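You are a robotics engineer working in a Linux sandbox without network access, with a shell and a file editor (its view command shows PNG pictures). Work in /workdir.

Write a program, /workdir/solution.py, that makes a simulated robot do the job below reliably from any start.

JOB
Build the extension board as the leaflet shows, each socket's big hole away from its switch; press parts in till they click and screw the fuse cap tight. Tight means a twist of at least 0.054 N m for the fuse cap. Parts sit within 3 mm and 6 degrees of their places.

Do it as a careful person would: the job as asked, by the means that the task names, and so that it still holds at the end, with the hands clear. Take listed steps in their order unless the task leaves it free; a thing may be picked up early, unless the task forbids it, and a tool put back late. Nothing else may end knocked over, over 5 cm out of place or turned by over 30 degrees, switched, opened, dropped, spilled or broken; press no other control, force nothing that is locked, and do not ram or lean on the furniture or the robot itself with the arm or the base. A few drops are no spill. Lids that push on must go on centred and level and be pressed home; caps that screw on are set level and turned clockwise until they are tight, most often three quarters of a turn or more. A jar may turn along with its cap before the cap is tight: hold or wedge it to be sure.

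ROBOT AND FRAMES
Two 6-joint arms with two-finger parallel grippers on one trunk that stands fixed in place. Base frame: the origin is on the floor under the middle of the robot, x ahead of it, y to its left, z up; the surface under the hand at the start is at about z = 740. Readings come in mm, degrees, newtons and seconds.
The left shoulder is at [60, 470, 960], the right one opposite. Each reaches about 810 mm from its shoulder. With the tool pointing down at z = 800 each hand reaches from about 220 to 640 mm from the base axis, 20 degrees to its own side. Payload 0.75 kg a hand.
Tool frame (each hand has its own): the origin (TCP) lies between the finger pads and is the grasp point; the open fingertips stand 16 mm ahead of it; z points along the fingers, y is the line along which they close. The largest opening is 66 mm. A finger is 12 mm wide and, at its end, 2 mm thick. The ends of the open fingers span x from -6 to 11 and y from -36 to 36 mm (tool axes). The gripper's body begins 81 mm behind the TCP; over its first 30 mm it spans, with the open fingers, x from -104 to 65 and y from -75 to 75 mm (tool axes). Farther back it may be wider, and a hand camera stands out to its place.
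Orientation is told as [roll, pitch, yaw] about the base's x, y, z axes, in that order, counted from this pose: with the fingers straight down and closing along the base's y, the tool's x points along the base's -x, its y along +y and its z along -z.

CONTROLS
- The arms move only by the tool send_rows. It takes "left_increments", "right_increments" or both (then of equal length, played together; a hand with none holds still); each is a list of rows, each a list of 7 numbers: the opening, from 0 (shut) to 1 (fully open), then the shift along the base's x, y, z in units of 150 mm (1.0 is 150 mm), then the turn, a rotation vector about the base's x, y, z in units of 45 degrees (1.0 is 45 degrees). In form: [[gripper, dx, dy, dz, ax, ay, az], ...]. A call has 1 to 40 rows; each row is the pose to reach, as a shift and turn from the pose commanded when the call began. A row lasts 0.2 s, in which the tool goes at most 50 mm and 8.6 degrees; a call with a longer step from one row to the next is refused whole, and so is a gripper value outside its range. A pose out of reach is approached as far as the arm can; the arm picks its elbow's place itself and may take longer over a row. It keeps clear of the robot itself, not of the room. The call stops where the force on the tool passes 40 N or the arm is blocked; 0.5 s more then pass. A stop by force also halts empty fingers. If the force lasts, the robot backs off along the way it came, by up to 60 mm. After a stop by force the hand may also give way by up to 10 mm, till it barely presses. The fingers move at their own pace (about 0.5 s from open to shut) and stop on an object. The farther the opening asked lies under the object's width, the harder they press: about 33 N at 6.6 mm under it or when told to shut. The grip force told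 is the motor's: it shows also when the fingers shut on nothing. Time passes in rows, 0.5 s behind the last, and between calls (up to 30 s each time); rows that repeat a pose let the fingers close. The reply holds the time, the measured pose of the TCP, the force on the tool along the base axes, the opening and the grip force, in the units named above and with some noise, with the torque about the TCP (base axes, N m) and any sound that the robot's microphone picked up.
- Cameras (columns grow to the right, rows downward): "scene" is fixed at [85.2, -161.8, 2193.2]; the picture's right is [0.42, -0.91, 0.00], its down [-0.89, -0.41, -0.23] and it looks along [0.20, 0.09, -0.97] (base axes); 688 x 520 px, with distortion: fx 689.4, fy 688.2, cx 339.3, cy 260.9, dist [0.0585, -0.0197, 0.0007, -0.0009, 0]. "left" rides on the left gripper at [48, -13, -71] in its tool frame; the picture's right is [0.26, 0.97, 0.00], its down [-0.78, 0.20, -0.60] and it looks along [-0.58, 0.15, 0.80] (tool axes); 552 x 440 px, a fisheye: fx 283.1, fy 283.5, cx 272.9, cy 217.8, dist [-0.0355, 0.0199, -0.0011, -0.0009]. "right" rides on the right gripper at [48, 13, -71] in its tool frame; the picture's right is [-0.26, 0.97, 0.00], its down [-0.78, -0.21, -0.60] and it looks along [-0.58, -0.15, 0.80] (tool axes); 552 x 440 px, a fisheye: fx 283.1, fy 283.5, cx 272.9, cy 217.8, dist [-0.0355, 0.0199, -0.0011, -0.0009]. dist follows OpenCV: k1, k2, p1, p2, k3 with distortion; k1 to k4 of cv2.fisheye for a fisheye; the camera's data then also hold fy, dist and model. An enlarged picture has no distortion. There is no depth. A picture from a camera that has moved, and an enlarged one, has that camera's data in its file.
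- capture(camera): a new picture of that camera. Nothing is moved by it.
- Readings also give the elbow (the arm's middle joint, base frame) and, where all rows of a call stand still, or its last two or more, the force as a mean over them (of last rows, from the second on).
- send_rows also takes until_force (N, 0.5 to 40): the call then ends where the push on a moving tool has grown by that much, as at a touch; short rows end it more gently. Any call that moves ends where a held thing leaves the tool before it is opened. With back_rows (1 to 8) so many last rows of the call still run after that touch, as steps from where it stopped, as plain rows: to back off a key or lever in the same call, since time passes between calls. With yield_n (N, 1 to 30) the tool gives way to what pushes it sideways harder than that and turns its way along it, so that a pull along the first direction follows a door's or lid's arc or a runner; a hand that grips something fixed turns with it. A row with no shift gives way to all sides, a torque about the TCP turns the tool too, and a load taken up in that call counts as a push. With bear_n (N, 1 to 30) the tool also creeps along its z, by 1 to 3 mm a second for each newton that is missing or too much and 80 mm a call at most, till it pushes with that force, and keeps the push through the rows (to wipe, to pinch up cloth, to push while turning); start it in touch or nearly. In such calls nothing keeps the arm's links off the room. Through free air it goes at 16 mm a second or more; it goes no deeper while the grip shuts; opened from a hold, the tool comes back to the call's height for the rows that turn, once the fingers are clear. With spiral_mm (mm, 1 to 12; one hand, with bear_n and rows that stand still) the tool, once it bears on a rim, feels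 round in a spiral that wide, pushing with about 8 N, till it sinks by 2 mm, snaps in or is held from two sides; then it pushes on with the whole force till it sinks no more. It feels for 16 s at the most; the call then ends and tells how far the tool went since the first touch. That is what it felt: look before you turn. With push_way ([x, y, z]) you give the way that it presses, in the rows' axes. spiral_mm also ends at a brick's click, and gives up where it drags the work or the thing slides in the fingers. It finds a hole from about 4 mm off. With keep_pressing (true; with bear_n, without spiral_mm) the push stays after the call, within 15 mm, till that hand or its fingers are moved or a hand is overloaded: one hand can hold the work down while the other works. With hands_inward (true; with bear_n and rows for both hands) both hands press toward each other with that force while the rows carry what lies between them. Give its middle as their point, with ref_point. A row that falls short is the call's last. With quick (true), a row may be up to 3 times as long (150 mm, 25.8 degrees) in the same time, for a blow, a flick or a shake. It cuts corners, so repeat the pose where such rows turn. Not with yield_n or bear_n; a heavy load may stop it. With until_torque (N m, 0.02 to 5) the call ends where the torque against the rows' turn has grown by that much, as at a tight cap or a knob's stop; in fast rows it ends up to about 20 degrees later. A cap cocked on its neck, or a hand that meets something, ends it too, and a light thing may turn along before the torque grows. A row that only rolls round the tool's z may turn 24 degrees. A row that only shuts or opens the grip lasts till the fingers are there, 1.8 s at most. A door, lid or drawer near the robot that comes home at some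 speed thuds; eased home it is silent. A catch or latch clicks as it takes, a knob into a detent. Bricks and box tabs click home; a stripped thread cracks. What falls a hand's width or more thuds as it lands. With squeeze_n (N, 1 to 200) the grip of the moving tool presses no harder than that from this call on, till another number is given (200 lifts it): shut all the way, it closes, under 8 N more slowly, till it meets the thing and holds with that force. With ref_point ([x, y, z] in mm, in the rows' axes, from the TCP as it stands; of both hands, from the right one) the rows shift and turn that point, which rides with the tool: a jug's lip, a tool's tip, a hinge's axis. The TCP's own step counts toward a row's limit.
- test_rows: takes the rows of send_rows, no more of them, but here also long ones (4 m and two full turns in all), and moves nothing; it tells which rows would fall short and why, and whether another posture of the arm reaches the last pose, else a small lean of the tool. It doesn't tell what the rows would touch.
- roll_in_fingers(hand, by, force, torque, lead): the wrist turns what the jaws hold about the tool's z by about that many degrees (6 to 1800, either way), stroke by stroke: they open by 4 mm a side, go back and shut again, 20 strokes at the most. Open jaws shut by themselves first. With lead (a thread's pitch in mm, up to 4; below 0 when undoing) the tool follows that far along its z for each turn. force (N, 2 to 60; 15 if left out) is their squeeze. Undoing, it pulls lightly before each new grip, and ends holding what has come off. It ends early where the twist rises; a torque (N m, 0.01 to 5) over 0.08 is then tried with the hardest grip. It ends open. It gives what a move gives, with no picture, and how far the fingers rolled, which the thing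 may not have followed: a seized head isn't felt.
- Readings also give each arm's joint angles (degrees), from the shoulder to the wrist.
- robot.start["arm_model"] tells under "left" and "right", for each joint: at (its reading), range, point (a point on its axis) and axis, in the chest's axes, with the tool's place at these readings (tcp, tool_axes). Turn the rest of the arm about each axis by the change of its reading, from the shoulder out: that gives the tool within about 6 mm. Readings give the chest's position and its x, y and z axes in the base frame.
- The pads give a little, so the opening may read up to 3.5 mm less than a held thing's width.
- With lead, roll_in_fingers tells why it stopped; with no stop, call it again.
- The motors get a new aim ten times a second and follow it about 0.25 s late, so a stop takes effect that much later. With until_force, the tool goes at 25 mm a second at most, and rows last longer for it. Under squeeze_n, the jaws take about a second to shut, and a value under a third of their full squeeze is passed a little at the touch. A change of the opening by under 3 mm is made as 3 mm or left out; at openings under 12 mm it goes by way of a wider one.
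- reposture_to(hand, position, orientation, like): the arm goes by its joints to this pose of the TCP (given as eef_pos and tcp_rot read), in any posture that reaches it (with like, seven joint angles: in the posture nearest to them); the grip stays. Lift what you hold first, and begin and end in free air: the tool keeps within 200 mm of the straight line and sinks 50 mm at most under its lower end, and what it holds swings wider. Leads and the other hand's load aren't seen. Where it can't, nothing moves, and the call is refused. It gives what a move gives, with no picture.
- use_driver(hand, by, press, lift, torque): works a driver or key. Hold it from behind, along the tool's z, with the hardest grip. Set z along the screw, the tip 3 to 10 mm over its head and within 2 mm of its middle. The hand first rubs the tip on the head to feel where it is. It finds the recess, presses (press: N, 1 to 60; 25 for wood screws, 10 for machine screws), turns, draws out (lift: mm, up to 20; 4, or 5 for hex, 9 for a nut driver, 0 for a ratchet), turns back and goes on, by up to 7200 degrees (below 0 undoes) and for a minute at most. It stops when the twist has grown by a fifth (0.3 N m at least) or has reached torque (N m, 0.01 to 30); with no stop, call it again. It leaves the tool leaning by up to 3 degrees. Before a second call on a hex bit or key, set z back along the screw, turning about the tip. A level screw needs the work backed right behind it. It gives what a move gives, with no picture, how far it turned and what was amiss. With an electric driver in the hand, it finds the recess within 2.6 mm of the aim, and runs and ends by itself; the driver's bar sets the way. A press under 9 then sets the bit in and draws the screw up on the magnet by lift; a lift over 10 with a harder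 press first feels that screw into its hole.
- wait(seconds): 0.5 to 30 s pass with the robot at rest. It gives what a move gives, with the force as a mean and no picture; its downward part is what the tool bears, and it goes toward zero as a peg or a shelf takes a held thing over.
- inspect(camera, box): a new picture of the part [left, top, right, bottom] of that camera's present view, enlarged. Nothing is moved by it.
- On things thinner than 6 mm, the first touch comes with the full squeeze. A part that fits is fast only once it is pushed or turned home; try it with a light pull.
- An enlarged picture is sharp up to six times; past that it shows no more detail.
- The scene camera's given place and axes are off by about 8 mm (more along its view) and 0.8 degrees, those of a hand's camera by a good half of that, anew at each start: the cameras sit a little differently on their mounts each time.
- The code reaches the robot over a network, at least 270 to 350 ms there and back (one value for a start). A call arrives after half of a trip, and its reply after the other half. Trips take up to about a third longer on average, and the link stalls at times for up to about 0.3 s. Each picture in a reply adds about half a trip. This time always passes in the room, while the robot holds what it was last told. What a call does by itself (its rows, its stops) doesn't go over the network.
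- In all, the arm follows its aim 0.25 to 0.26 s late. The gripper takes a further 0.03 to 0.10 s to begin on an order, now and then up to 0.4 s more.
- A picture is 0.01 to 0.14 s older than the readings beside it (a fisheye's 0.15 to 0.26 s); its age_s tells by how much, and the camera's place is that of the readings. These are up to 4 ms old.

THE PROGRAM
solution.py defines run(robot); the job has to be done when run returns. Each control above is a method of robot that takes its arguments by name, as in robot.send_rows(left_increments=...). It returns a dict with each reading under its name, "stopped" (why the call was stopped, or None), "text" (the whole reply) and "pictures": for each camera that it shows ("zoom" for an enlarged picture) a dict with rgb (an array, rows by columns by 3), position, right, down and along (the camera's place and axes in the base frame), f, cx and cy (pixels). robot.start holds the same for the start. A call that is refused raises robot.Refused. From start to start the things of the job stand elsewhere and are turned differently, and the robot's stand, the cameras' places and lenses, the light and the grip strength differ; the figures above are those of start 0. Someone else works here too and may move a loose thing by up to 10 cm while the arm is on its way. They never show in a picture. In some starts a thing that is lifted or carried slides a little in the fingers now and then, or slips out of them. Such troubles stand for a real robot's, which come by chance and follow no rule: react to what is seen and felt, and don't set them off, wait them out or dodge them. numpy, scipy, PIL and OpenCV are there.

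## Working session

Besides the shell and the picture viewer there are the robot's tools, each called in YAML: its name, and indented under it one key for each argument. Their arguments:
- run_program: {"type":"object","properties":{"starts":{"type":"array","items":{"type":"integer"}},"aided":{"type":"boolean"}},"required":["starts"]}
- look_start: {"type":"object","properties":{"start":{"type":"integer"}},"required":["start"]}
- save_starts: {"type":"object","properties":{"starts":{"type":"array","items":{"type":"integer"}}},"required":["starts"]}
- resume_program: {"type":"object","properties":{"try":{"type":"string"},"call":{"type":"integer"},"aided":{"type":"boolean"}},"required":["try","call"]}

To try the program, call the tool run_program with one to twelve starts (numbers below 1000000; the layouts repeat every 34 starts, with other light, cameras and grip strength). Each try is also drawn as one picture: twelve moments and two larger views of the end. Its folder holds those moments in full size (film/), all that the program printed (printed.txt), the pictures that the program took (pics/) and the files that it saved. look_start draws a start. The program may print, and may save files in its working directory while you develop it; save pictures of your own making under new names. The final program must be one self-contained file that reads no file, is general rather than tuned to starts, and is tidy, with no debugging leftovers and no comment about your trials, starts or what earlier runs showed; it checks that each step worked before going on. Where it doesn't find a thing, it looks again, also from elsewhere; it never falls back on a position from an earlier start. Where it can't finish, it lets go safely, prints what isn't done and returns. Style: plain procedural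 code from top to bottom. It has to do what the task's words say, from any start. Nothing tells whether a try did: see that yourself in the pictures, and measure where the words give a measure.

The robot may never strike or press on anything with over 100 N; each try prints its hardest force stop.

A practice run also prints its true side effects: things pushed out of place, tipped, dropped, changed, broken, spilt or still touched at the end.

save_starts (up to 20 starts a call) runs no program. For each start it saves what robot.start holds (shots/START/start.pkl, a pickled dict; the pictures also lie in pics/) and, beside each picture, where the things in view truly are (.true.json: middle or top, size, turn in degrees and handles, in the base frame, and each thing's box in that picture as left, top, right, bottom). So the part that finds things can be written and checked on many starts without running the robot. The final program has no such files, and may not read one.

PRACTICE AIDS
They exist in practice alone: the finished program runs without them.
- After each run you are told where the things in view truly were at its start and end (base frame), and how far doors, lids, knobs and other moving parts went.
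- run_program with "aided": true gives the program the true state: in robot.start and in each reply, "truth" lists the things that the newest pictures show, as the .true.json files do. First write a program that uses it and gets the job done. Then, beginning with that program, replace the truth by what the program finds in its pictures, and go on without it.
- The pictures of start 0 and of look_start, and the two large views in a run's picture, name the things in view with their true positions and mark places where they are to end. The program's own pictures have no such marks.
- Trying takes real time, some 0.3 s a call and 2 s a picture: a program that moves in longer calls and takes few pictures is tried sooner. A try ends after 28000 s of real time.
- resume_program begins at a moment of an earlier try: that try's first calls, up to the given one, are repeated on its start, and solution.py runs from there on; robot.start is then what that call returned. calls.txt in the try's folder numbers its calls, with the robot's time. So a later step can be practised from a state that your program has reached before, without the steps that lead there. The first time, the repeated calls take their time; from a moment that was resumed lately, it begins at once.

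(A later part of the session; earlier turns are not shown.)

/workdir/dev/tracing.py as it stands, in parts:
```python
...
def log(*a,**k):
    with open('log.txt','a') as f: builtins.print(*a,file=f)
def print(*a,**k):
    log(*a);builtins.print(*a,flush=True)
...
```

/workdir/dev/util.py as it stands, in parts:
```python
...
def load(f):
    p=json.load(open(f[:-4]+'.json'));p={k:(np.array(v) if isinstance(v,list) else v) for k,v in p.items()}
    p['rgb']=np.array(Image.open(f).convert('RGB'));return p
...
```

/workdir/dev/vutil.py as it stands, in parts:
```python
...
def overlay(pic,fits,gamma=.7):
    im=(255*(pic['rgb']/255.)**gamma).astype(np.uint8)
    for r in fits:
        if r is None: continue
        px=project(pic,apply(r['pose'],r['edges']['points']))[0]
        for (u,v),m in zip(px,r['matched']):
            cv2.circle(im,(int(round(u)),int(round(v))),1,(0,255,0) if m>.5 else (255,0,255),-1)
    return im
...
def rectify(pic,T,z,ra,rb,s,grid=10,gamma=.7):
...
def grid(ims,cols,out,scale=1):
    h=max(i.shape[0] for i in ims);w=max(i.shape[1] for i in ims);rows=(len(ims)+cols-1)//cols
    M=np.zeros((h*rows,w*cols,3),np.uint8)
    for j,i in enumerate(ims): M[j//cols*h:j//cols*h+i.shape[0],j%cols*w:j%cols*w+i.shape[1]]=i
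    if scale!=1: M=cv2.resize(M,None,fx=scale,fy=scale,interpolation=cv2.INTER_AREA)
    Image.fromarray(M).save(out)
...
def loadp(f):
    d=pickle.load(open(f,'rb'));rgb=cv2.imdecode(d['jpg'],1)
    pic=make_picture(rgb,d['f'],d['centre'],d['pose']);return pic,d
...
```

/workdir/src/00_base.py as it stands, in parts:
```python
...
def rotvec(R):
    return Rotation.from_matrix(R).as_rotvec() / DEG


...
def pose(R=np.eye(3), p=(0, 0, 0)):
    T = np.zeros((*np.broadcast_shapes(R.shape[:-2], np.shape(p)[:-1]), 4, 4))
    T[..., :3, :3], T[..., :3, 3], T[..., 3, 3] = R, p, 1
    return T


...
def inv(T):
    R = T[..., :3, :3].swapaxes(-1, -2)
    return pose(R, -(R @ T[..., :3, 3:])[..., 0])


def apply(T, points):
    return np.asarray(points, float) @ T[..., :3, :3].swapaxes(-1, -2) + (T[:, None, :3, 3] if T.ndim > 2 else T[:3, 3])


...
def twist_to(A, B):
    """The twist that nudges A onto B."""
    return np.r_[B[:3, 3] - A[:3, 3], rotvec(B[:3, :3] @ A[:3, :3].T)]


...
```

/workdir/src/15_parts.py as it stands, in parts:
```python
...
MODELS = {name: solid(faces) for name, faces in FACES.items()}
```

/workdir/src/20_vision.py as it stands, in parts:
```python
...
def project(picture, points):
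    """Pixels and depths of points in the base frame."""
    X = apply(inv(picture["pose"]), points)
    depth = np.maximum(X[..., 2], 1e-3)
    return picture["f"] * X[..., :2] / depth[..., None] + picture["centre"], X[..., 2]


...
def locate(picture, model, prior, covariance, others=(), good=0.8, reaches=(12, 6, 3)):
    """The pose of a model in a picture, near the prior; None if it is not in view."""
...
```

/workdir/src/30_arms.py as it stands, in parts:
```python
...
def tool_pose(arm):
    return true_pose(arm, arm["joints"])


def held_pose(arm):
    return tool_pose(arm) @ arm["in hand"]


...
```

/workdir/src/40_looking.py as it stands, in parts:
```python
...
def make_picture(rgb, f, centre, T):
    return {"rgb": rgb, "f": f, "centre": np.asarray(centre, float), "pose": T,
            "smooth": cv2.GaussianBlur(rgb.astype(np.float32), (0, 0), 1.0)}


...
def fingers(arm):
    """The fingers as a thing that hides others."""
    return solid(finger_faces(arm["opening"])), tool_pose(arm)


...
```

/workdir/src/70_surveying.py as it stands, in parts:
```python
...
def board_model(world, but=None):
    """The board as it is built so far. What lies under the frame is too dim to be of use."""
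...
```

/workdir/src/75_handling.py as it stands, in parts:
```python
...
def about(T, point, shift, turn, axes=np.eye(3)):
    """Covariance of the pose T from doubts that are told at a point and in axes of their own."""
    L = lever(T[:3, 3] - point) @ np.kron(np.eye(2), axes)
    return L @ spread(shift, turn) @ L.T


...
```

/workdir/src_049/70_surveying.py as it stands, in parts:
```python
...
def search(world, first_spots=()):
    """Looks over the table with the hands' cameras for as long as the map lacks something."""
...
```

View /workdir/runs/055_start7/u1.png

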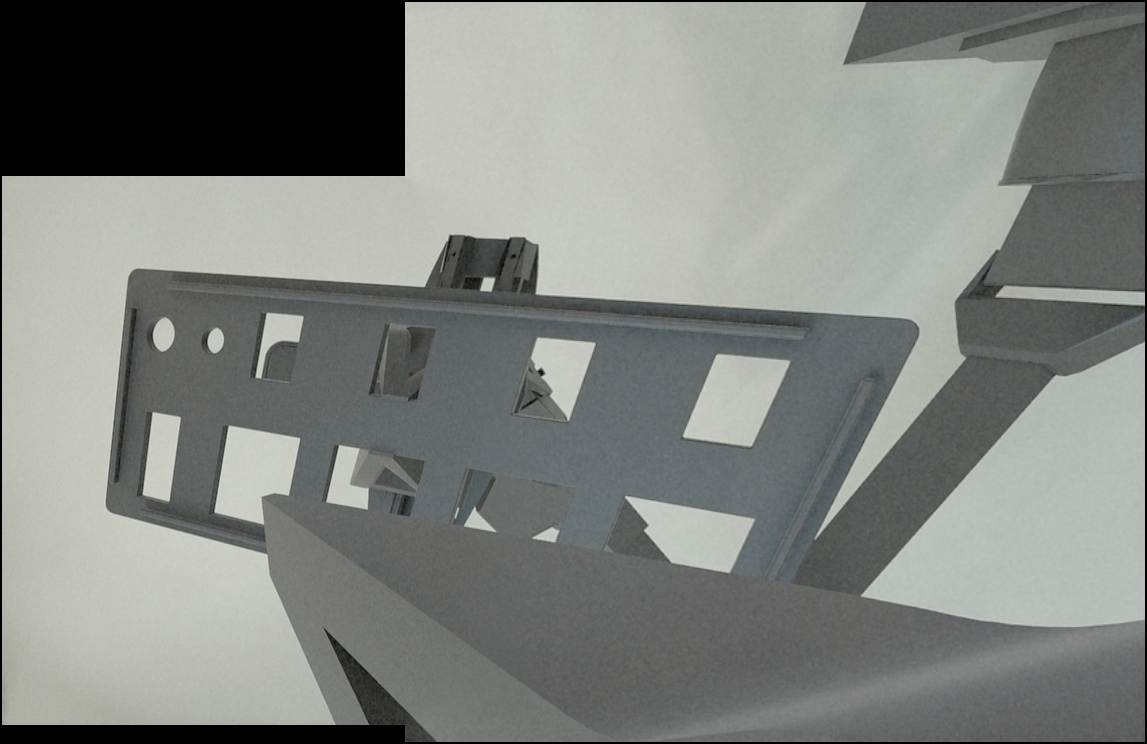

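```bash
cd /workdir && sed -n 1,60p dev/vutil.py | cut -c1-200; cat src/20_vision.py
```

```text
import json,sys,pickle,time
from PIL import Image
import os,glob
for f in sorted(glob.glob('/workdir/src/[0-9]*.py')):
    exec(compile(open(f).read(),f,'exec'))
np.set_printoptions(precision=2,suppress=True,linewidth=200)
def mkpic(p):
    rgb=p['rgb']
    return {'rgb':rgb,'f':p['f'],'centre':np.array([p['cx'],p['cy']])-0.5,'smooth':cv2.GaussianBlur(rgb.astype(np.float32),(0,0),1.0),
      'pose':pose(Rotation.from_matrix(np.array([p['right'],p['down'],p['along']]).T).as_matrix(),p['position'])}
def loadpic(f):
    p=json.load(open(f[:-4]+'.json'));p['rgb']=np.array(Image.open(f).convert('RGB'));return mkpic(p)
def overlay(pic,fits,gamma=.7):
    im=(255*(pic['rgb']/255.)**gamma).astype(np.uint8)
    for r in fits:
        if r is None: continue
        px=project(pic,apply(r['pose'],r['edges']['points']))[0]
        for (u,v),m in zip(px,r['matched']):
            cv2.circle(im,(int(round(u)),int(round(v))),1,(0,255,0) if m>.5 else (255,0,255),-1)
    return im
def wire(pic,things,gamma=.7,im=None,col=(255,255,0)):
    if im is None: im=(255*(pic['rgb']/255.)**gamma).astype(np.uint8)
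    h,w=im.shape[:2]
    n,f,c,o,s=draw(pic,things,(0,0,w,h));s=s[f]
    e=np.zeros((h,w),bool);e[:,:-1]|=s[:,1:]!=s[:,:-1];e[:-1]|=s[1:]!=s[:-1]
    im[e]=col;return im
def rectify(pic,T,z,ra,rb,s,grid=10,gamma=.7):
    A,B=np.meshgrid(np.arange(ra[0],ra[1],1/s),np.arange(rb[1],rb[0],-1/s))
    uv=project(pic,apply(T,np.stack([A,B,np.full(A.shape,z)],-1)))[0].astype(np.float32)
    im=cv2.remap(pic['rgb'],uv[...,0],uv[...,1],cv2.INTER_CUBIC)
    im=(255*(im/255.)**gamma).astype(np.uint8)
    if grid:
        ov=im.copy()
        for x in range(int(np.ceil(ra[0]/grid))*grid,ra[1],grid):
            cv2.line(ov,(int((x-ra[0])*s),0),(int((x-ra[0])*s),9999),(0,255,255),1);cv2.putText(im,str(x),(int((x-ra[0])*s),10),0,.3,(255,255,0))
        for y in range(int(np.ceil(rb[0]/grid))*grid,rb[1],grid):
            cv2.line(ov,(0,int((rb[1]-y)*s)),(9999,int((rb[1]-y)*s)),(0,255,255),1);cv2.putText(im,str(y),(0,int((rb[1]-y)*s)),0,.3,(255,255,0))
        im=cv2.addWeighted(im,.75,ov,.25,0)
    return im
def grid(ims,cols,out,scale=1):
    h=max(i.shape[0] for i in ims);w=max(i.shape[1] for i in ims);rows=(len(ims)+cols-1)//cols
    M=np.zeros((h*rows,w*cols,3),np.uint8)
    for j,i in enumerate(ims): M[j//cols*h:j//cols*h+i.shape[0],j%cols*w:j%cols*w+i.shape[1]]=i
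    if scale!=1: M=cv2.resize(M,None,fx=scale,fy=scale,interpolation=cv2.INTER_AREA)
    Image.fromarray(M).save(out)
TUNE={}
def trace(*a,**k): print(*a)
def fake_world(n):
    st=pickle.load(open(f'/workdir/shots/{n%34}/start.pkl','rb'))
    w={'arms':{h:new_arm(st,h) for h in HANDS},'moves':0};take_readings(w,st);return w
def load_world(f):
    w=pickle.load(open(f,'rb'));w['table']=np.unpackbits(w['table']).reshape(MAP_SIZE)>0;w['room']=room_heights(w);return w
def loadp(f):
    d=pickle.load(open(f,'rb'));rgb=cv2.imdecode(d['jpg'],1)
    pic=make_picture(rgb,d['f'],d['centre'],d['pose']);return pic,d
def tagged(run,*pats):
    import re
    out=[]
    for l in open(run+'/log.txt'):
        m=re.search(r'#(\d+)\s*$',l)
# ---------------------------------------------------------------- drawing and fitting models

def project(picture, points):
    """Pixels and depths of points in the base frame."""
    X = apply(inv(picture["pose"]), points)
    depth = np.maximum(X[..., 2], 1e-3)
    return picture["f"] * X[..., :2] / depth[..., None] + picture["centre"], X[..., 2]


def clip_near(ring):
    """The part of a polygon (camera frame) that lies in front of the camera."""
    ahead = ring[:, 2] > NEAR
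    if ahead.all() or not ahead.any():
        return ring[ahead]
    kept = []
    for a, b in zip(ring, np.roll(ring, -1, 0)):
        if a[2] > NEAR:
            kept.append(a)
        if (a[2] > NEAR) != (b[2] > NEAR):
            kept.append(a + (b - a) * (NEAR - a[2]) / (b[2] - a[2]))
    return np.array(kept)


def draw(picture, things, window):
    """Draws (model, pose) pairs: the inverse depth and the face number of each pixel.

    Also gives the colour, the thing and the surface of each face; face 0 is the background.
    """
    x0, y0, x1, y1 = window
    f, centre = picture["f"], picture["centre"] - (x0, y0)
    size = np.array([x1 - x0, y1 - y0])
    nearness = np.zeros(size[::-1], np.float32)
    faces = np.zeros(size[::-1], np.int32)
    ray_x, ray_y = ((np.arange(size[k], dtype=np.float32) - np.float32(centre[k])) / np.float32(f)
                    for k in (0, 1))
    colours, owners, surfaces = [COLOURS["shaded table"][None]], [[-1]], [[-1]]
    first = 1
    for number, (model, T) in enumerate(things):
        M = inv(picture["pose"]) @ T
        X = apply(M, model["points"])
        normals = model["normals"] @ M[:3, :3].T
        starts = model["starts"]
        offsets = np.sum(normals * X[starts], 1)
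        pixels = f * X[:, :2] / np.maximum(X[:, 2:], NEAR) + centre
        low, high = np.minimum.reduceat(pixels, starts), np.maximum.reduceat(pixels, starts)
        cut = np.minimum.reduceat(X[:, 2], starts) <= NEAR
        shown = (offsets < -0.02) & (np.maximum.reduceat(X[:, 2], starts) > NEAR)
        shown &= cut | ((high > 0).all(1) & (low < size).all(1))
        for k in np.flatnonzero(shown):
            if cut[k]:
                rings = [clip_near(X[ring]) for ring in model["rings"][k]]
                rings = [f * ring[:, :2] / ring[:, 2:] + centre for ring in rings if len(ring)]
                low[k], high[k] = rings[0].min(0), rings[0].max(0)
            else:
                rings = [pixels[ring] for ring in model["rings"][k]]
            left, top = max(int(low[k, 0]), 0), max(int(low[k, 1]), 0)
            right, bottom = min(int(high[k, 0]) + 2, size[0]), min(int(high[k, 1]) + 2, size[1])
            if right <= left or bottom <= top:
                continue
            mask = np.zeros((bottom - top, right - left), np.uint8)
            cv2.fillPoly(mask, [np.rint((ring - (left, top)) * 16).astype(np.int32) for ring in rings],
                         1, shift=4)
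            a, b, c = (normals[k] / offsets[k]).astype(np.float32)
            plane = (a * ray_x[left:right] + c) + (b * ray_y[top:bottom, None])
            np.minimum(plane, np.float32(1 / max(X[model["rings"][k][0], 2].min(), NEAR)), out=plane)
            front = mask.view(bool) & (plane > nearness[top:bottom, left:right])
            np.copyto(nearness[top:bottom, left:right], plane, where=front)
            np.copyto(faces[top:bottom, left:right], first + k, where=front)
        light = 0.47 + 0.53 * np.maximum(model["normals"] @ T[2, :3], -0.3)
        colours.append(model["colours"] * light[:, None])
        owners.append(np.full(len(starts), number))
        surfaces.append(model["surfaces"] + first)
        first += len(starts)
    return nearness, faces, np.vstack(colours), np.concatenate(owners), np.concatenate(surfaces)


def model_edges(picture, model, T, others=(), margin=0, count=500):
    """Points on the edges of a model that the picture should show, given what hides them.

    Gives the points (model frame), the edges' normals in the picture and the colours on the
    side that each normal points away from and toward.
    """
    height, width = picture["rgb"].shape[:2]
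    pixels, depth = project(picture, apply(T, model["points"]))
    low, high = np.array([-margin, -margin]), np.array([width + margin, height + margin])
    if depth.min() > NEAR:
        low, high = np.maximum(low, pixels.min(0) - 8), np.minimum(high, pixels.max(0) + 8)
    if (high - low < 12).any() or depth.max() < NEAR:
        return None
    window = (*low.astype(int), *high.astype(int))
    nearness, faces, colours, owners, surfaces = draw(picture, [(model, T), *others], window)
    surface = surfaces[faces]
    border = np.zeros(surface.shape, bool)
    border[:, :-1] = surface[:, 1:] != surface[:, :-1]
    across = np.zeros(surface.shape, bool)
    across[:-1] = surface[1:] != surface[:-1]
    border |= across
    border[:5], border[-5:], border[:, :5], border[:, -5:] = False, False, False, False
    v, u = np.nonzero(border)
    v2, u2 = v + across[v, u], u + ~across[v, u]
    second = nearness[v2, u2] > nearness[v, u]
    v, v2, u, u2 = (np.where(second, b, a) for a, b in ((v, v2), (v2, v), (u, u2), (u2, u)))
    own = np.flatnonzero(owners[faces[v, u]] == 0)
    rng = np.random.default_rng(0)
    own = rng.permutation(own)[:4 * count]
    if len(own) < 10:
        return None
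    v, u, v2, u2 = v[own], u[own], v2[own], u2[own]
    dy, dx = (grid.ravel() for grid in np.mgrid[-4:5, -4:5])
    weights = np.exp(-(dx ** 2 + dy ** 2) / 10.0)
    patch = surface[v[:, None] + dy.clip(-3, 3), u[:, None] + dx.clip(-3, 3)]
    inner, outer = patch == surface[v, u][:, None], patch == surface[v2, u2][:, None]
    normals = ((outer * 1.0 - inner) * weights) @ np.c_[dx, dy]
    length = np.linalg.norm(normals, axis=1)
    normals /= length[:, None] + 1e-9
    sides = []
    for way in (-2, 2):
        sides.append(faces[np.rint(v + way * normals[:, 1]).astype(int),
                           np.rint(u + way * normals[:, 0]).astype(int)])
    inside, outside = colours[sides[0]], colours[sides[1]]
    contrast = np.linalg.norm(outside - inside, axis=1) / np.linalg.norm(outside + inside + 30, axis=1)
    shiny = np.isin(sides, np.flatnonzero(model["shiny"]) + 1).any(0)
    keep = np.flatnonzero((length > 12) & ((contrast > 0.07) | shiny))
    if len(keep) < 10:
        return None
    direction = (heading(normals[keep]) // 20 % 9).astype(int)
    keep = keep[np.argsort(rng.random(len(keep)) * np.bincount(direction)[direction] ** 0.6)[:count]]
    rays = np.c_[(np.c_[u, v] + window[:2] - picture["centre"]) / picture["f"], np.ones(len(u))]
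    points = apply(inv(T) @ picture["pose"], rays[keep] / nearness[v, u][keep, None])
    return {"points": points, "normals": normals[keep], "inside": inside[keep], "outside": outside[keep],
            "faint": contrast[keep] < 0.2, "shiny": shiny[keep]}


def sample(image, pixels):
    pixels = pixels.astype(np.float32)
    return cv2.remap(image, pixels[..., 0], pixels[..., 1], cv2.INTER_LINEAR,
                     borderMode=cv2.BORDER_REPLICATE)


def edge_strength(before, after, edges):
    """How much a step in colour is like the expected one, from 0 to 1.

    Light can reverse a faint step, and shiny metal can show any colour.
    """
    expected = (edges["outside"] - edges["inside"]) @ OPPONENT
    expected /= np.linalg.norm(expected, axis=1, keepdims=True) + 1e-9
    step = (after - before) @ OPPONENT
    along = np.einsum("nkc,nc->nk", step, expected.astype(np.float32))
    along = np.maximum(along, along * np.float32(-0.6 * edges["faint"][:, None]))
    size = np.linalg.norm(step, axis=2) + 1e-3
    along[edges["shiny"]] = size[edges["shiny"]]
    relative = along * (along / size) ** 2 / ((before + after).mean(2) + 40)
    return relative / (relative + 0.06), along


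def find_edges(picture, edges, pixels, reach):
    """The best matching edge along each normal: its offset in pixels and its strength."""
    steps = np.arange(-reach - 2, reach + 3)
    profile = sample(picture["smooth"], pixels[:, None] + edges["normals"][:, None] * steps[:, None])
    strength, slope = edge_strength(profile[:, :-2], profile[:, 2:], edges)
    peak = (slope[:, 1:-1] >= slope[:, :-2]) & (slope[:, 1:-1] > slope[:, 2:])
    merit = strength[:, 1:-1] * peak * np.exp(-0.7 * (steps[2:-2] / reach) ** 2)
    best = merit.argmax(1)
    rows = np.arange(len(best))
    a, b, c = (slope[rows, best + k] for k in range(3))
    offset = best - reach + 0.5 * (a - c) / np.minimum(a - 2 * b + c, -1e-6)
    height, width = picture["rgb"].shape[:2]
    seen = ((pixels > 3) & (pixels < (width - 4, height - 4))).all(1) & (profile.sum(2).min(1) > 1)
    found = seen & (merit[rows, best] > 0.1)
    return np.where(found, offset, 99.0), np.where(found, strength[rows, best + 1], 0.0), seen


def pixel_motion(picture, T, points):
    """Pixels of model points, and how they move with a twist of the model."""
    arms = points @ T[:3, :3].T
    pixels, depth = project(picture, arms + T[:3, 3])
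    axes = picture["pose"][:3, :3].T
    slopes = (pixels - picture["centre"]) / picture["f"]
    by_shift = (axes[:2] - slopes[:, :, None] * axes[2]) * (picture["f"] / depth)[:, None, None]
    return pixels, np.concatenate([by_shift, np.cross(arms[:, None], by_shift) * DEG], 2)


def refine(picture, model, T, prior, covariance, others=(), reaches=(12, 6, 3)):
    """Moves a model onto its edges in the picture; the prior holds what they leave open.

    A seventh unknown lets the model swell by a tenth of a mm, so that a small part's size says
    little about its distance.
    """
    stiffness = np.linalg.inv(block_diag(covariance, 0.1 ** 2))
    for reach in reaches:
        edges = model_edges(picture, model, T, others)
        if edges is None:
            return None
        for cutoff in np.geomspace(reach + 1, reach / 2 + 0.5, 5):
            pixels, motion = pixel_motion(picture, T, edges["points"])
            offset, strength, seen = find_edges(picture, edges, pixels, reach)
            J = np.einsum("nk,nkj->nj", edges["normals"], motion)
            zoom, outward = np.linalg.norm(J[:, :3], axis=1), pixels - pixels.mean(0)
            J = np.c_[J, np.sum(edges["normals"] * outward, 1) * zoom / np.sqrt(outward.var(0).sum())]
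            weight = strength * np.maximum(1 - (offset / cutoff) ** 2, 0) ** 2
            weight *= min(1, 60 / len(weight)) / ((0.2 * reach) ** 2 + (0.1 * zoom) ** 2)
            information = J.T @ (J * weight[:, None]) + stiffness
            pull = J.T @ (weight * offset) + stiffness[:, :6] @ twist_to(T, prior)
            T = nudged(T, np.linalg.solve(information, pull)[:6])
    return {**judge(picture, edges, T), "covariance": np.linalg.inv(information)[:6, :6]}


def judge(picture, edges, T):
    """Scores a pose by the share of the model's edges that the picture shows right there."""
    pixels, depth = project(picture, apply(T, edges["points"]))
    offset, strength, seen = find_edges(picture, edges, pixels, 3)
    matched = (np.abs(offset) < np.hypot(1.4, 0.18 * picture["f"] / depth)) * np.minimum(strength / 0.35, 1)
    return {"pose": T, "score": matched.sum() / max(seen.sum(), 10), "edges": edges, "matched": matched}


def rough_poses(picture, model, prior, covariance, others=(), count=3):
    """Tries many poses out of the prior's spread and gives the few that match best."""
    edges = model_edges(picture, model, prior, others, margin=40, count=120)
    if edges is None:
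        return []
    pixels, motion = pixel_motion(picture, prior, edges["points"])
    J = np.einsum("nk,nkj->nj", edges["normals"], motion)
    root = np.linalg.cholesky(covariance)
    _, sizes, axes = np.linalg.svd(J @ root / np.sqrt(len(J)), full_matrices=False)
    basis = root @ axes.T
    rng = np.random.default_rng(0)
    blur = float(np.clip(np.prod(np.maximum(sizes[:3], 3)) ** (1 / 3) / 2.5, 2.5, 12))
    tries = rng.normal(size=(2000, 6)) * np.where(sizes > blur, 1.25, 0.5)
    height, width = picture["rgb"].shape[:2]
    for _ in range(3):
        moved = pixels[:, None] + np.einsum("nkj,hj->nhk", motion @ basis, tries)
        side = edges["normals"][:, None] * blur
        strength = edge_strength(sample(picture["smooth"], moved - side),
                                 sample(picture["smooth"], moved + side), edges)[0]
        seen = ((moved > 0) & (moved < (width, height))).all(2)
        merit = np.where(seen, strength, 0.2).mean(0) - 0.003 * (tries ** 2).sum(1)
        ranked = tries[np.argsort(-merit)]
        best = []
        while len(best) < 6 and len(ranked):
            best.append(ranked[0])
            ranked = ranked[np.linalg.norm((ranked - ranked[0]) * sizes, axis=1) > 1.5 * blur]
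        jitter = rng.normal(size=(600, 6)) * np.minimum(0.7 * blur / (sizes + 1e-6), 0.7)
        jitter[:len(best)] = 0
        tries = np.resize(best, (600, 6)) + jitter
        blur = max(0.55 * blur, 2.0)
    return [nudged(prior, basis @ z) for z in best[:count]]


def locate(picture, model, prior, covariance, others=(), good=0.8, reaches=(12, 6, 3)):
    """The pose of a model in a picture, near the prior; None if it is not in view."""
    fits = []
    for T in rough_poses(picture, model, prior, covariance, others):
        fit = refine(picture, model, T, prior, covariance, others, reaches)
        if fit:
            fits.append(fit)
            if fit["score"] > good:
                break
    return max(fits, key=lambda fit: fit["score"], default=None)
```

```bash
cd /workdir && cat > dev/t70.py <<'E'
exec(open('dev/vutil.py').read())
d=pickle.load(open('runs/055_start7/u1.pkl','rb'));p=d['p'];pic=make_picture(p['rgb'],p['f'],p['centre'],p['pose'])
T=d['T']
# correspondences of hole corners on the underside (z=5)
obj=[(100+9.5,-30-13),(100-9.5,-30-13),(100-9.5,-17),(100+9.5,-17),(-56-9.5,-43),(-56+9.5,-43),(-56+9.5,-17),(-56-9.5,-17),(-113,-30),(-86,-30),(-106-9.5,3.5),(-106+9.5,3.5),(-106+9.5,44.5)]
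img=[(791,360),(716,353),(682,439),(751,449),(259,313),(304,316),(295,383),(252,379),(161,334),(213,340),(146,412),(181,416),(169,502)]
K=np.array([[pic['f'],0,pic['centre'][0]],[0,pic['f'],pic['centre'][1]],[0,0,1]])
ok,r,t=cv2.solvePnP(np.c_[obj,np.full(len(obj),5.)].astype(float),np.array(img,float),K,None)
T=pic['pose']@pose(cv2.Rodrigues(r)[0],t.ravel());print(twist_to(d['T'],T),project(pic,apply(T,np.c_[obj,np.full(len(obj),5.)]))[0]-img,apply(inv(T),pic['pose'][:3,3]))
ims=[rectify(pic,T,z,(-140,140),(-60,60),5,10,.45) for z in (5,0)]
grid(ims,1,'/tmp/m.png')
E
python3 dev/t70.py
```

```text
[-2.44  1.98  0.63 -1.17 -0.31 -1.72] [[ 0.48  0.92]
 [-0.03  0.91]
 [-1.11 -0.92]
 [ 0.48 -1.08]
 [ 2.58 -1.24]
 [ 1.01 -0.21]
 [-2.84  0.88]
 [-1.37 -0.91]
 [-1.26  0.31]
 [-0.17  0.49]
 [ 0.62 -1.56]
 [ 0.51  0.53]
 [ 1.17  1.98]] [  81.46  -48.79 -331.43]
```

View /tmp/m.png

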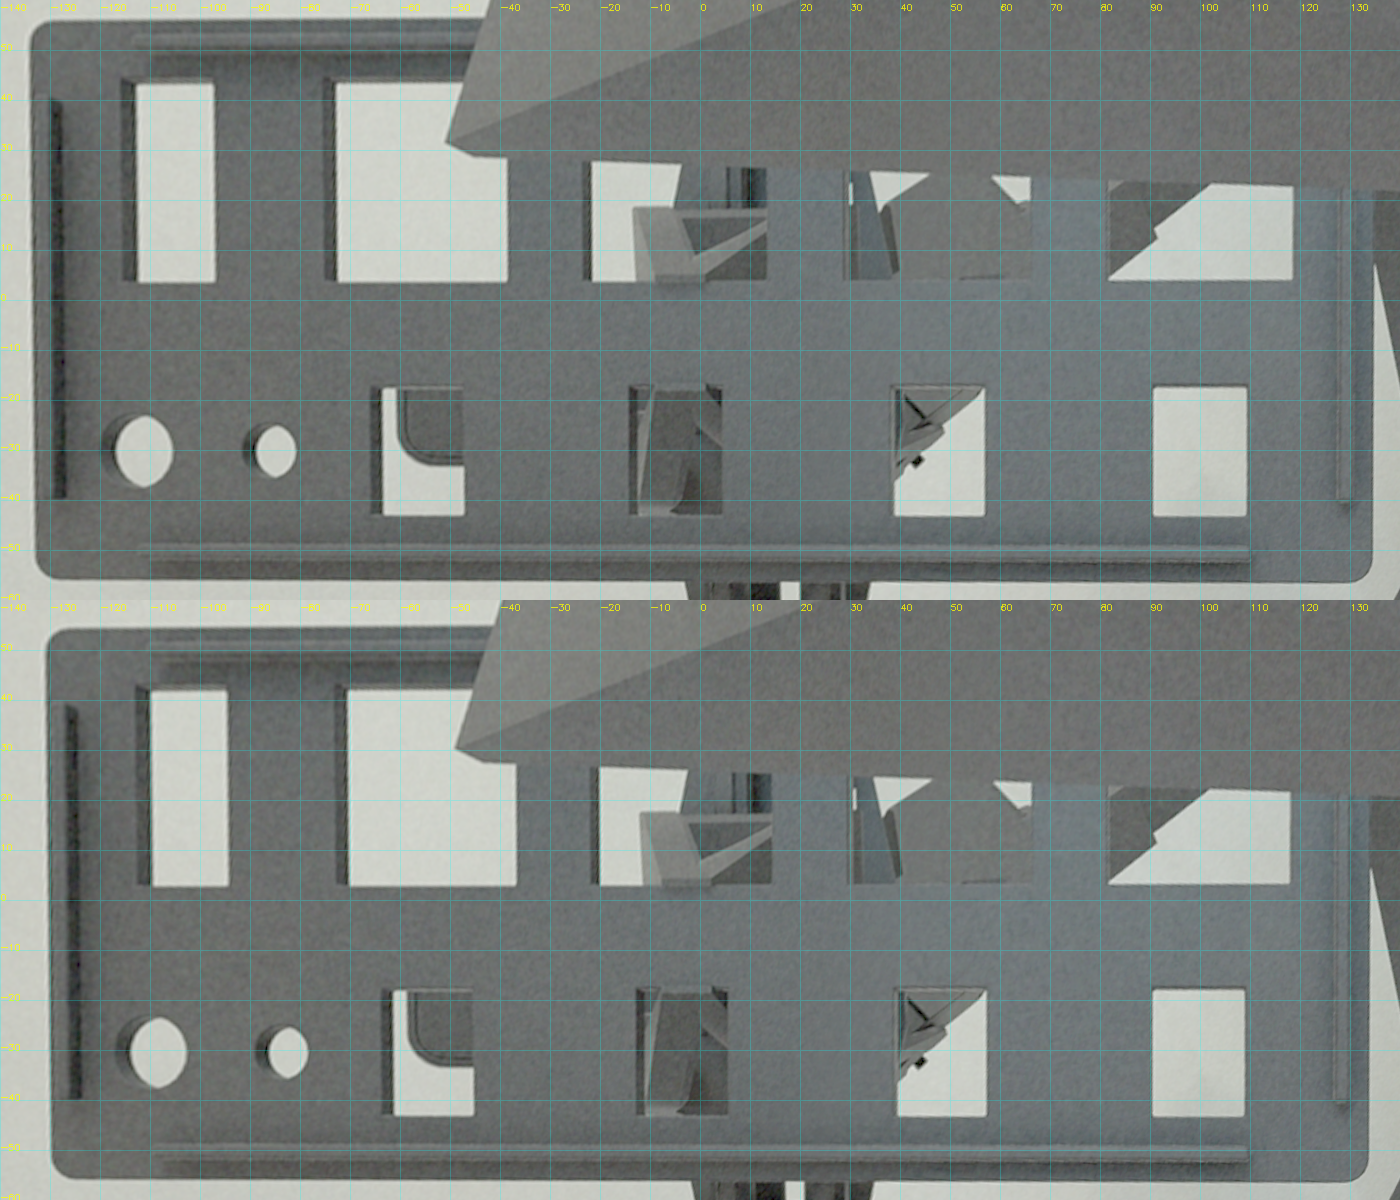

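```bash
cd /workdir && sed -n 60,80p dev/vutil.py; cat src/70_surveying.py; sed -n 1,60p src/75_handling.py
```

```text
        m=re.search(r'#(\d+)\s*$',l)
        if m and any(re.search(p,l) for p in pats): out.append(run+'/p%03d.pkl'%int(m.group(1)))
    return out
# ---------------------------------------------------------------- the map of the table
# A thing is loose, held, seated in the board, dropped, or gone from where the map had it.

WALL = 530
SEARCH_SPOTS = [(x, y, TABLE) for x in (310, 530) for y in (-340, -120, 100, 320, 520)]


def board_model(world, but=None):
    """The board as it is built so far. What lies under the frame is too dim to be of use."""
    seated = [thing for thing in world["things"] if thing["state"] == "seated" and thing is not but]
    faces = FACES["shell"]
    if any(thing["kind"] == "frame" for thing in seated):
        faces = SHELL_WALL + patch(rectangle(260, 104), 20, "shade")
        seated = [thing for thing in seated if thing["place"][2, 3] > 20]
    return solid(faces + [face for thing in seated for face in placed(FACES[thing["kind"]], thing["place"])])


def move_board(world, T):
    world["board"]["pose"] = T
    for thing in world["things"]:
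        if thing["state"] == "seated":
            thing["pose"] = T @ thing["place"]


def things_of(world, kind, states=("loose",)):
    return [thing for thing in world["things"] if thing["kind"] == kind and thing["state"] in states]


def missing(world):
    """How many of each kind the map lacks. The fuse is looked for only once it has left its block."""
    counts = {**COUNTS, "fuse": min(len(things_of(world, "fuse", ("dropped", "gone"))), 1)}
    counts = {kind: count - len(things_of(world, kind, (*STANDING, "held"))) for kind, count in counts.items()}
    return {kind: count for kind, count in counts.items() if count > 0}


def scene_view(world):
    return add_contrast(top_view(scene_tiles(world), WORK_LOW, WORK_HIGH))


def hand_view(world, spot):
    """Looks down on the table round a spot with a hand's camera; None if no hand can."""
    arm = bring_camera(world, spot + frame_points(-110, 110, -110, 110, 0, 40), 300)
    if arm is None:
        return None
    picture = hand_picture(world, arm, frame_points(*(spot[[0, 0, 1, 1]] + (-180, 180, -180, 180)), TABLE, 40))
    hidden = draw(picture, [fingers(arm)], (0, 0, *picture["rgb"].shape[1::-1]))[1] > 0
    picture["rgb"] = picture["rgb"] * ~hidden[..., None]
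    view = top_view([picture], spot[:2] - 180, spot[:2] + 180)
    view["covered"] &= cv2.erode(view["rgb"].max(2), np.ones((7, 7))) > 0
    return add_contrast(view)


def survey(world, view):
    """Makes the first map."""
    world["things"] = find_things(view, {"shell": 1, "cover": 1, "frame": 1, "block": 1})
    if not things_of(world, "shell"):
        raise Setback("the board's shell isn't to be seen")
    world["board"], world["leaflet"] = world["things"][0], find_leaflet(view)
    world["home"], world["wall"] = world["board"]["pose"], world["board"]["pose"][1, 3] + WALL
    fence_off(world, view)
    world["things"] += find_things(view, missing(world))
    points = np.vstack([surroundings(thing["kind"], thing["pose"], 0)[:, :2] for thing in world["things"]])
    outline = cv2.convexHull(np.rint(points - MAP_LOW)[:, ::-1].astype(np.int32))
    world["table"] = cv2.fillConvexPoly(np.zeros(MAP_SIZE, np.uint8), outline, 1) > 0
    world["room"] = room_heights(world)


def find_board(world, view):
    """Finds the board anew, wherever it has got to."""
    model, T = board_model(world), world["board"]["pose"]
    fit = locate(view, model, T, spread((3, 3, 0.5), (0.2, 0.2, 1.5)), reaches=(3, 2))
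    if not fit or fit["score"] < 0.55:
        merit, T = max(matches(view, "shell", model, (0, 0), 3), key=lambda match: match[0], default=(0, T))
        trace("board anew", merit, twist_to(world["board"]["pose"], T))
        if merit > 0.55:
            move_board(world, settled("shell", T, view["pose"][:3, 3]))


def is_there(world, thing):
    """True if a close look from above shows the thing. The map then has it as it is seen."""
    outline = surroundings(thing["kind"], thing["pose"], 0)
    arm = bring_camera(world, outline, 160 + np.ptp(outline, axis=0).max() / 3)
    seen = arm and look_at(world, arm, thing)
    if seen is not None:
        thing.update(pose=seen, doubted=False, proven=thing["state"] == "gone", state="loose")
    return seen is not None


def add_from(world, view):
    """Looks for what the map lacks in a view."""
    fence_off(world, view)
    for thing in world["things"]:
        if thing["state"] in STANDING:
            cover_up(view, silhouette(view, thing))
    for _ in range(4):
        found = find_things(view, missing(world), None)
        if not found:
            return
        trace("found", missing(world), [(t["kind"], t["pose"][:2, 3].round(), round(t["merit"], 2)) for t in found], picture=view)
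        world["things"] += [thing for thing in found if is_there(world, thing)]


def remap(world):
    """Brings the map up to date: with the scene camera, then with the hands' cameras."""
    park(world)
    view = scene_view(world)
    find_board(world, view)
    world["things"] = [thing for thing in world["things"] if thing["state"] != "loose" or not thing.get("block")]
    for thing in world["things"]:
        if thing["state"] == "gone" or thing["state"] == "loose" and thing is not world["board"] and (
                thing["doubted"] or likeness(view, MODELS[thing["kind"]], thing["pose"]) < 0.6):
            if not is_there(world, thing):
                thing["state"] = "gone"
    lost = [(*centre_of(thing)[:2], TABLE) for thing in world["things"] if thing["state"] in ("dropped", "gone")]
    add_from(world, view)
    for spot in lost + SEARCH_SPOTS:
        if missing(world) and (view := hand_view(world, np.array(spot, float))):
            add_from(world, view)
    world["things"] = [thing for thing in world["things"] if thing["state"] in (*STANDING, "held")]
    if not things_of(world, "fuse", (*STANDING, "held")):
        world["things"] += [{"kind": "fuse", "pose": block["pose"] @ FUSE_IN_BLOCK, "state": "loose", "block": block}
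                            for block in things_of(world, "block")]


# ---------------------------------------------------------------- looking closely, picking up, putting down

def neighbours(world, thing, reach=200):
    return [(MODELS[other["kind"]], other["pose"]) for other in world["things"]
            if other is not thing and other["kind"] != "fuse" and other["state"] in STANDING
            and norm(centre_of(other) - centre_of(thing)) < reach]


def about(T, point, shift, turn, axes=np.eye(3)):
    """Covariance of the pose T from doubts that are told at a point and in axes of their own."""
    L = lever(T[:3, 3] - point) @ np.kron(np.eye(2), axes)
    return L @ spread(shift, turn) @ L.T


def look_at(world, arm, thing):
    """The pose of a loose thing as this hand sees it, or None. The fuse's block stands for the fuse."""
    if thing.get("block"):
        seen = look_at(world, arm, thing["block"])
        thing["block"].update({"state": "gone"} if seen is None else {"pose": seen})
        return None if seen is None else seen @ FUSE_IN_BLOCK
    kind, T = thing["kind"], thing["pose"]
    picture = hand_picture(world, arm, surroundings(kind, T, 20))
    others = [fingers(arm), *neighbours(world, thing)]
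    swing = min(7, 360 / np.ptp(bounds(kind), axis=0).max())
    tilt = swing if thing.get("propped") else 0.6

    def best_fit(guesses, doubt):
        fits = [locate(picture, MODELS[kind], guess,
                       about(guess, apply(guess, middle(kind)), (doubt, doubt, 1.5), (tilt, tilt, swing)), others)
                for guess in guesses]
        return max(filter(None, fits), key=lambda fit: fit["score"], default=None)

    fit = best_fit(lookalikes(kind, T), 6)
    if fit and kind in PLATES and norm(twist_to(T, fit["pose"])[:3]) > 8:
        fit = best_fit([fit["pose"] @ at(x, 0, 0) for x in (0, -52, 52, -104, 104)], 2)
    trace("look", kind, fit and round(fit["score"], 2), fit and twist_to(T, fit["pose"]), picture=picture, fits=[fit])
    enough = 0.66 if kind in RAIL_PLACES else 0.5 if kind in ("frame", "lamp", "cap") else 0.58
    return fit["pose"] if fit and fit["score"] > enough - 0.15 * thing.get("proven", 0) else None


def look_in_hand(arm, picture, others=()):
    """Finds how the part lies between the fingers: as before, as it was taken, or else after a slide."""
    kind, tool, others = arm["held"]["kind"], tool_pose(arm), [fingers(arm), *others]
    edges = model_edges(picture, MODELS[kind], held_pose(arm), others)
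    fits = [(edges and judge(picture, edges, held_pose(arm)), 0.07)]
    for T, shift, swing, bonus in ((tool @ inv(arm["grasp"]), 1.1, 1, 0), (held_pose(arm), 4, 6, -0.06)):
        covariance = about(T, apply(tool, (2, 0, 11)), (shift, 0.8, shift), (0.7, swing, 0.7), tool[:3, :3])
        fits.append((locate(picture, MODELS[kind], T, covariance, others, good=0.9), bonus))
    enough = max([50] + [0.7 * len(fit["matched"]) for fit, _ in fits if fit])
    merits = [fit["score"] * min(1, len(fit["matched"]) / enough) + bonus if fit else 0 for fit, bonus in fits]
    fit = fits[np.argmax(merits)][0]
    trace("in hand", kind, np.array(merits), fit and twist_to(inv(arm["grasp"]), inv(tool) @ fit["pose"]), picture=picture, fits=[fit])
    if max(merits) > 0.6:
        arm["in hand"] = inv(tool) @ fit["pose"]
    return max(merits) > 0.5


def pick_up(world, move, seen):
    arm, thing = move["arm"], move["thing"]
    kind, lying = thing["kind"], seen @ inv(thing["pose"]) @ move["from"]
```

```bash
cd /workdir && cat > dev/t71.py <<'E'
exec(open('dev/vutil.py').read())
import re
KIND=sys.argv[1]
ims=[]
for run in sys.argv[2:]:
    lines=open(run+'/log.txt').read().split('\n')
    for i,l in enumerate(lines):
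        if ' in? ' in l and ('in hand '+KIND) in (lines[i-1]+lines[i-2]):
            n=int(re.search(r'#(\d+)\s*$',lines[i-1] if 'in hand' in lines[i-1] else lines[i-2]).group(1))
            pic,d=loadp(run+'/p%03d.pkl'%n)
            arm=[a for a in d['arms'].values() if a['held']][0]
            if d['fits'][0] is not None: arm['in hand']=inv(tool_pose(arm))@d['fits'][0]
            w={'things':d['things'],'board':d['things'][0]};T=w['board']['pose'];place=arm['place']
            others=[fingers(arm),(MODELS[arm['held']['kind']],held_pose(arm))]
            cov=about(T,apply(T,place[:3,3]),(3.5,3.5,.5),(.15,.15,.8))
            fit=locate(pic,board_model(w),T,cov,others)
            P=inv(fit['pose']@place)@held_pose(arm)
            print(run[-7:],n,l.split('in?')[1].strip()[:60],'| score %.2f n=%d'%(fit['score'],len(fit['matched'])),np.r_[P[:3,3],rotvec(P[:3,:3])].round(1),'TRIES' in lines[i+1])
            ims.append(overlay(pic,[fit]))
grid(ims[:4],2,'/tmp/m.png',.7)
E
python3 dev/t71.py frame runs/054_start*
```

```text
start13 67 2.5 [-1.87 -1.14  1.87 -0.31  0.15  0.03] | score 0.41 n=500 [ 0.9 -1.1  2.2 -0.3  0.2 -0.4] True
start16 72 2.1 [-7.3   5.41  1.14  0.64  0.16  0.34] | score 0.44 n=500 [-7.6  0.3  1.   0.6  0.1 -0.2] True
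_start2 56 3.6 [-1.44 -1.77  1.95 -0.51  0.52  0.17] | score 0.41 n=500 [-0.1 -0.3  1.9 -0.7  0.1 -0.3] False
_start2 59 1.9 [-1.37  2.65  1.39 -0.25 -0.13 -0.96] | score 0.37 n=500 [-0.3 -0.7  1.4 -0.3 -0.1 -0.7] True
start26 60 5.2 [-2.94  3.33  2.2   0.32  1.2  -0.31] | score 0.64 n=500 [0.7 0.2 2.6 0.2 1.1 0.1] False
start26 63 6.1 [ 5.3  -3.28  3.44 -1.12 -0.74 -0.56] | score 0.71 n=500 [ 4.1 -1.9  3.6 -1.1 -0.8 -0.8] False
start26 66 2.8 [-2.87 -0.3   1.7  -0.04  0.46  0.11] | score 0.58 n=500 [-0.1  0.3  1.4 -0.   0.4  0. ] True
start28 65 3.0 [ 6.66 -7.46  2.3  -0.31 -0.19 -0.05] | score 0.81 n=500 [ 7.6 -8.4  2.4 -0.4 -0.2  0.1] False
start28 68 2.8 [ 0.59 -1.11  2.76  0.01 -0.01 -0.14] | score 0.62 n=500 [-1.  -0.3  1.9 -0.  -0.   0.2] True
_start6 60 5.6 [ 5.75 -3.64  2.73 -0.92 -0.9  -0.13] | score 0.50 n=500 [ 4.4 -0.3  3.1 -0.9 -1.  -0.4] False
_start6 63 6.0 [ 2.89  0.33  3.24  0.73 -0.91 -0.17] | score 0.47 n=500 [ 0.4 -0.4  3.1  0.7 -0.9 -0.3] False
_start6 66 6.3 [-2.15  2.96  3.66  0.74  0.86 -0.31] | score 0.44 n=500 [ 0.1 -0.2  3.2  0.7  0.8 -0.1] False
_start6 69 1.8 [-1.5  -0.98  1.39 -0.26 -0.07  0.14] | score 0.47 n=500 [ 0.2  0.4  1.  -0.3 -0.1 -0.1] True
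_start7 71 4.7 [-1.17  3.89  2.49 -0.19  0.92  0.04] | score 0.51 n=500 [-0.2  0.6  2.8 -0.3  0.8  0.1] False
_start7 74 4.0 [-0.14  0.78  2.29 -0.18  0.69  0.2 ] | score 0.51 n=500 [ 0.1  0.1  2.  -0.3  0.6  0. ] False
_start7 77 7.0 [ 9.58 -4.17  4.2  -1.67 -0.55 -0.52] | score 0.50 n=500 [ 7.  -2.   4.3 -1.7 -0.7 -0.9] False
_start7 80 3.8 [-0.55 -0.78  2.24  0.2   0.59  0.57] | score 0.48 n=500 [1.8 0.3 2.  0.1 0.5 0. ] False
_start7 87 3.8 [-0.55  0.11  2.18 -0.36  0.58  0.04] | score 0.52 n=500 [ 0.8  0.1  1.8 -0.4  0.6  0.1] False
_start7 90 8.2 [ 5.65 -2.81  4.81  2.43 -0.53  0.07] | score 0.42 n=500 [ 4.8 -0.5  4.2  2.4 -0.6  0. ] False
_start7 93 12.2 [-0.66  1.43  8.66  0.79  1.26  0.16] | score 0.57 n=500 [ 1.3 -0.7  8.1  0.7  1.1  0.5] False
_start7 96 4.6 [-1.92 -2.15  3.7  -0.18 -0.31  0.15] | score 0.57 n=500 [-0.9 -0.6  3.  -0.2 -0.3  0. ] False
```

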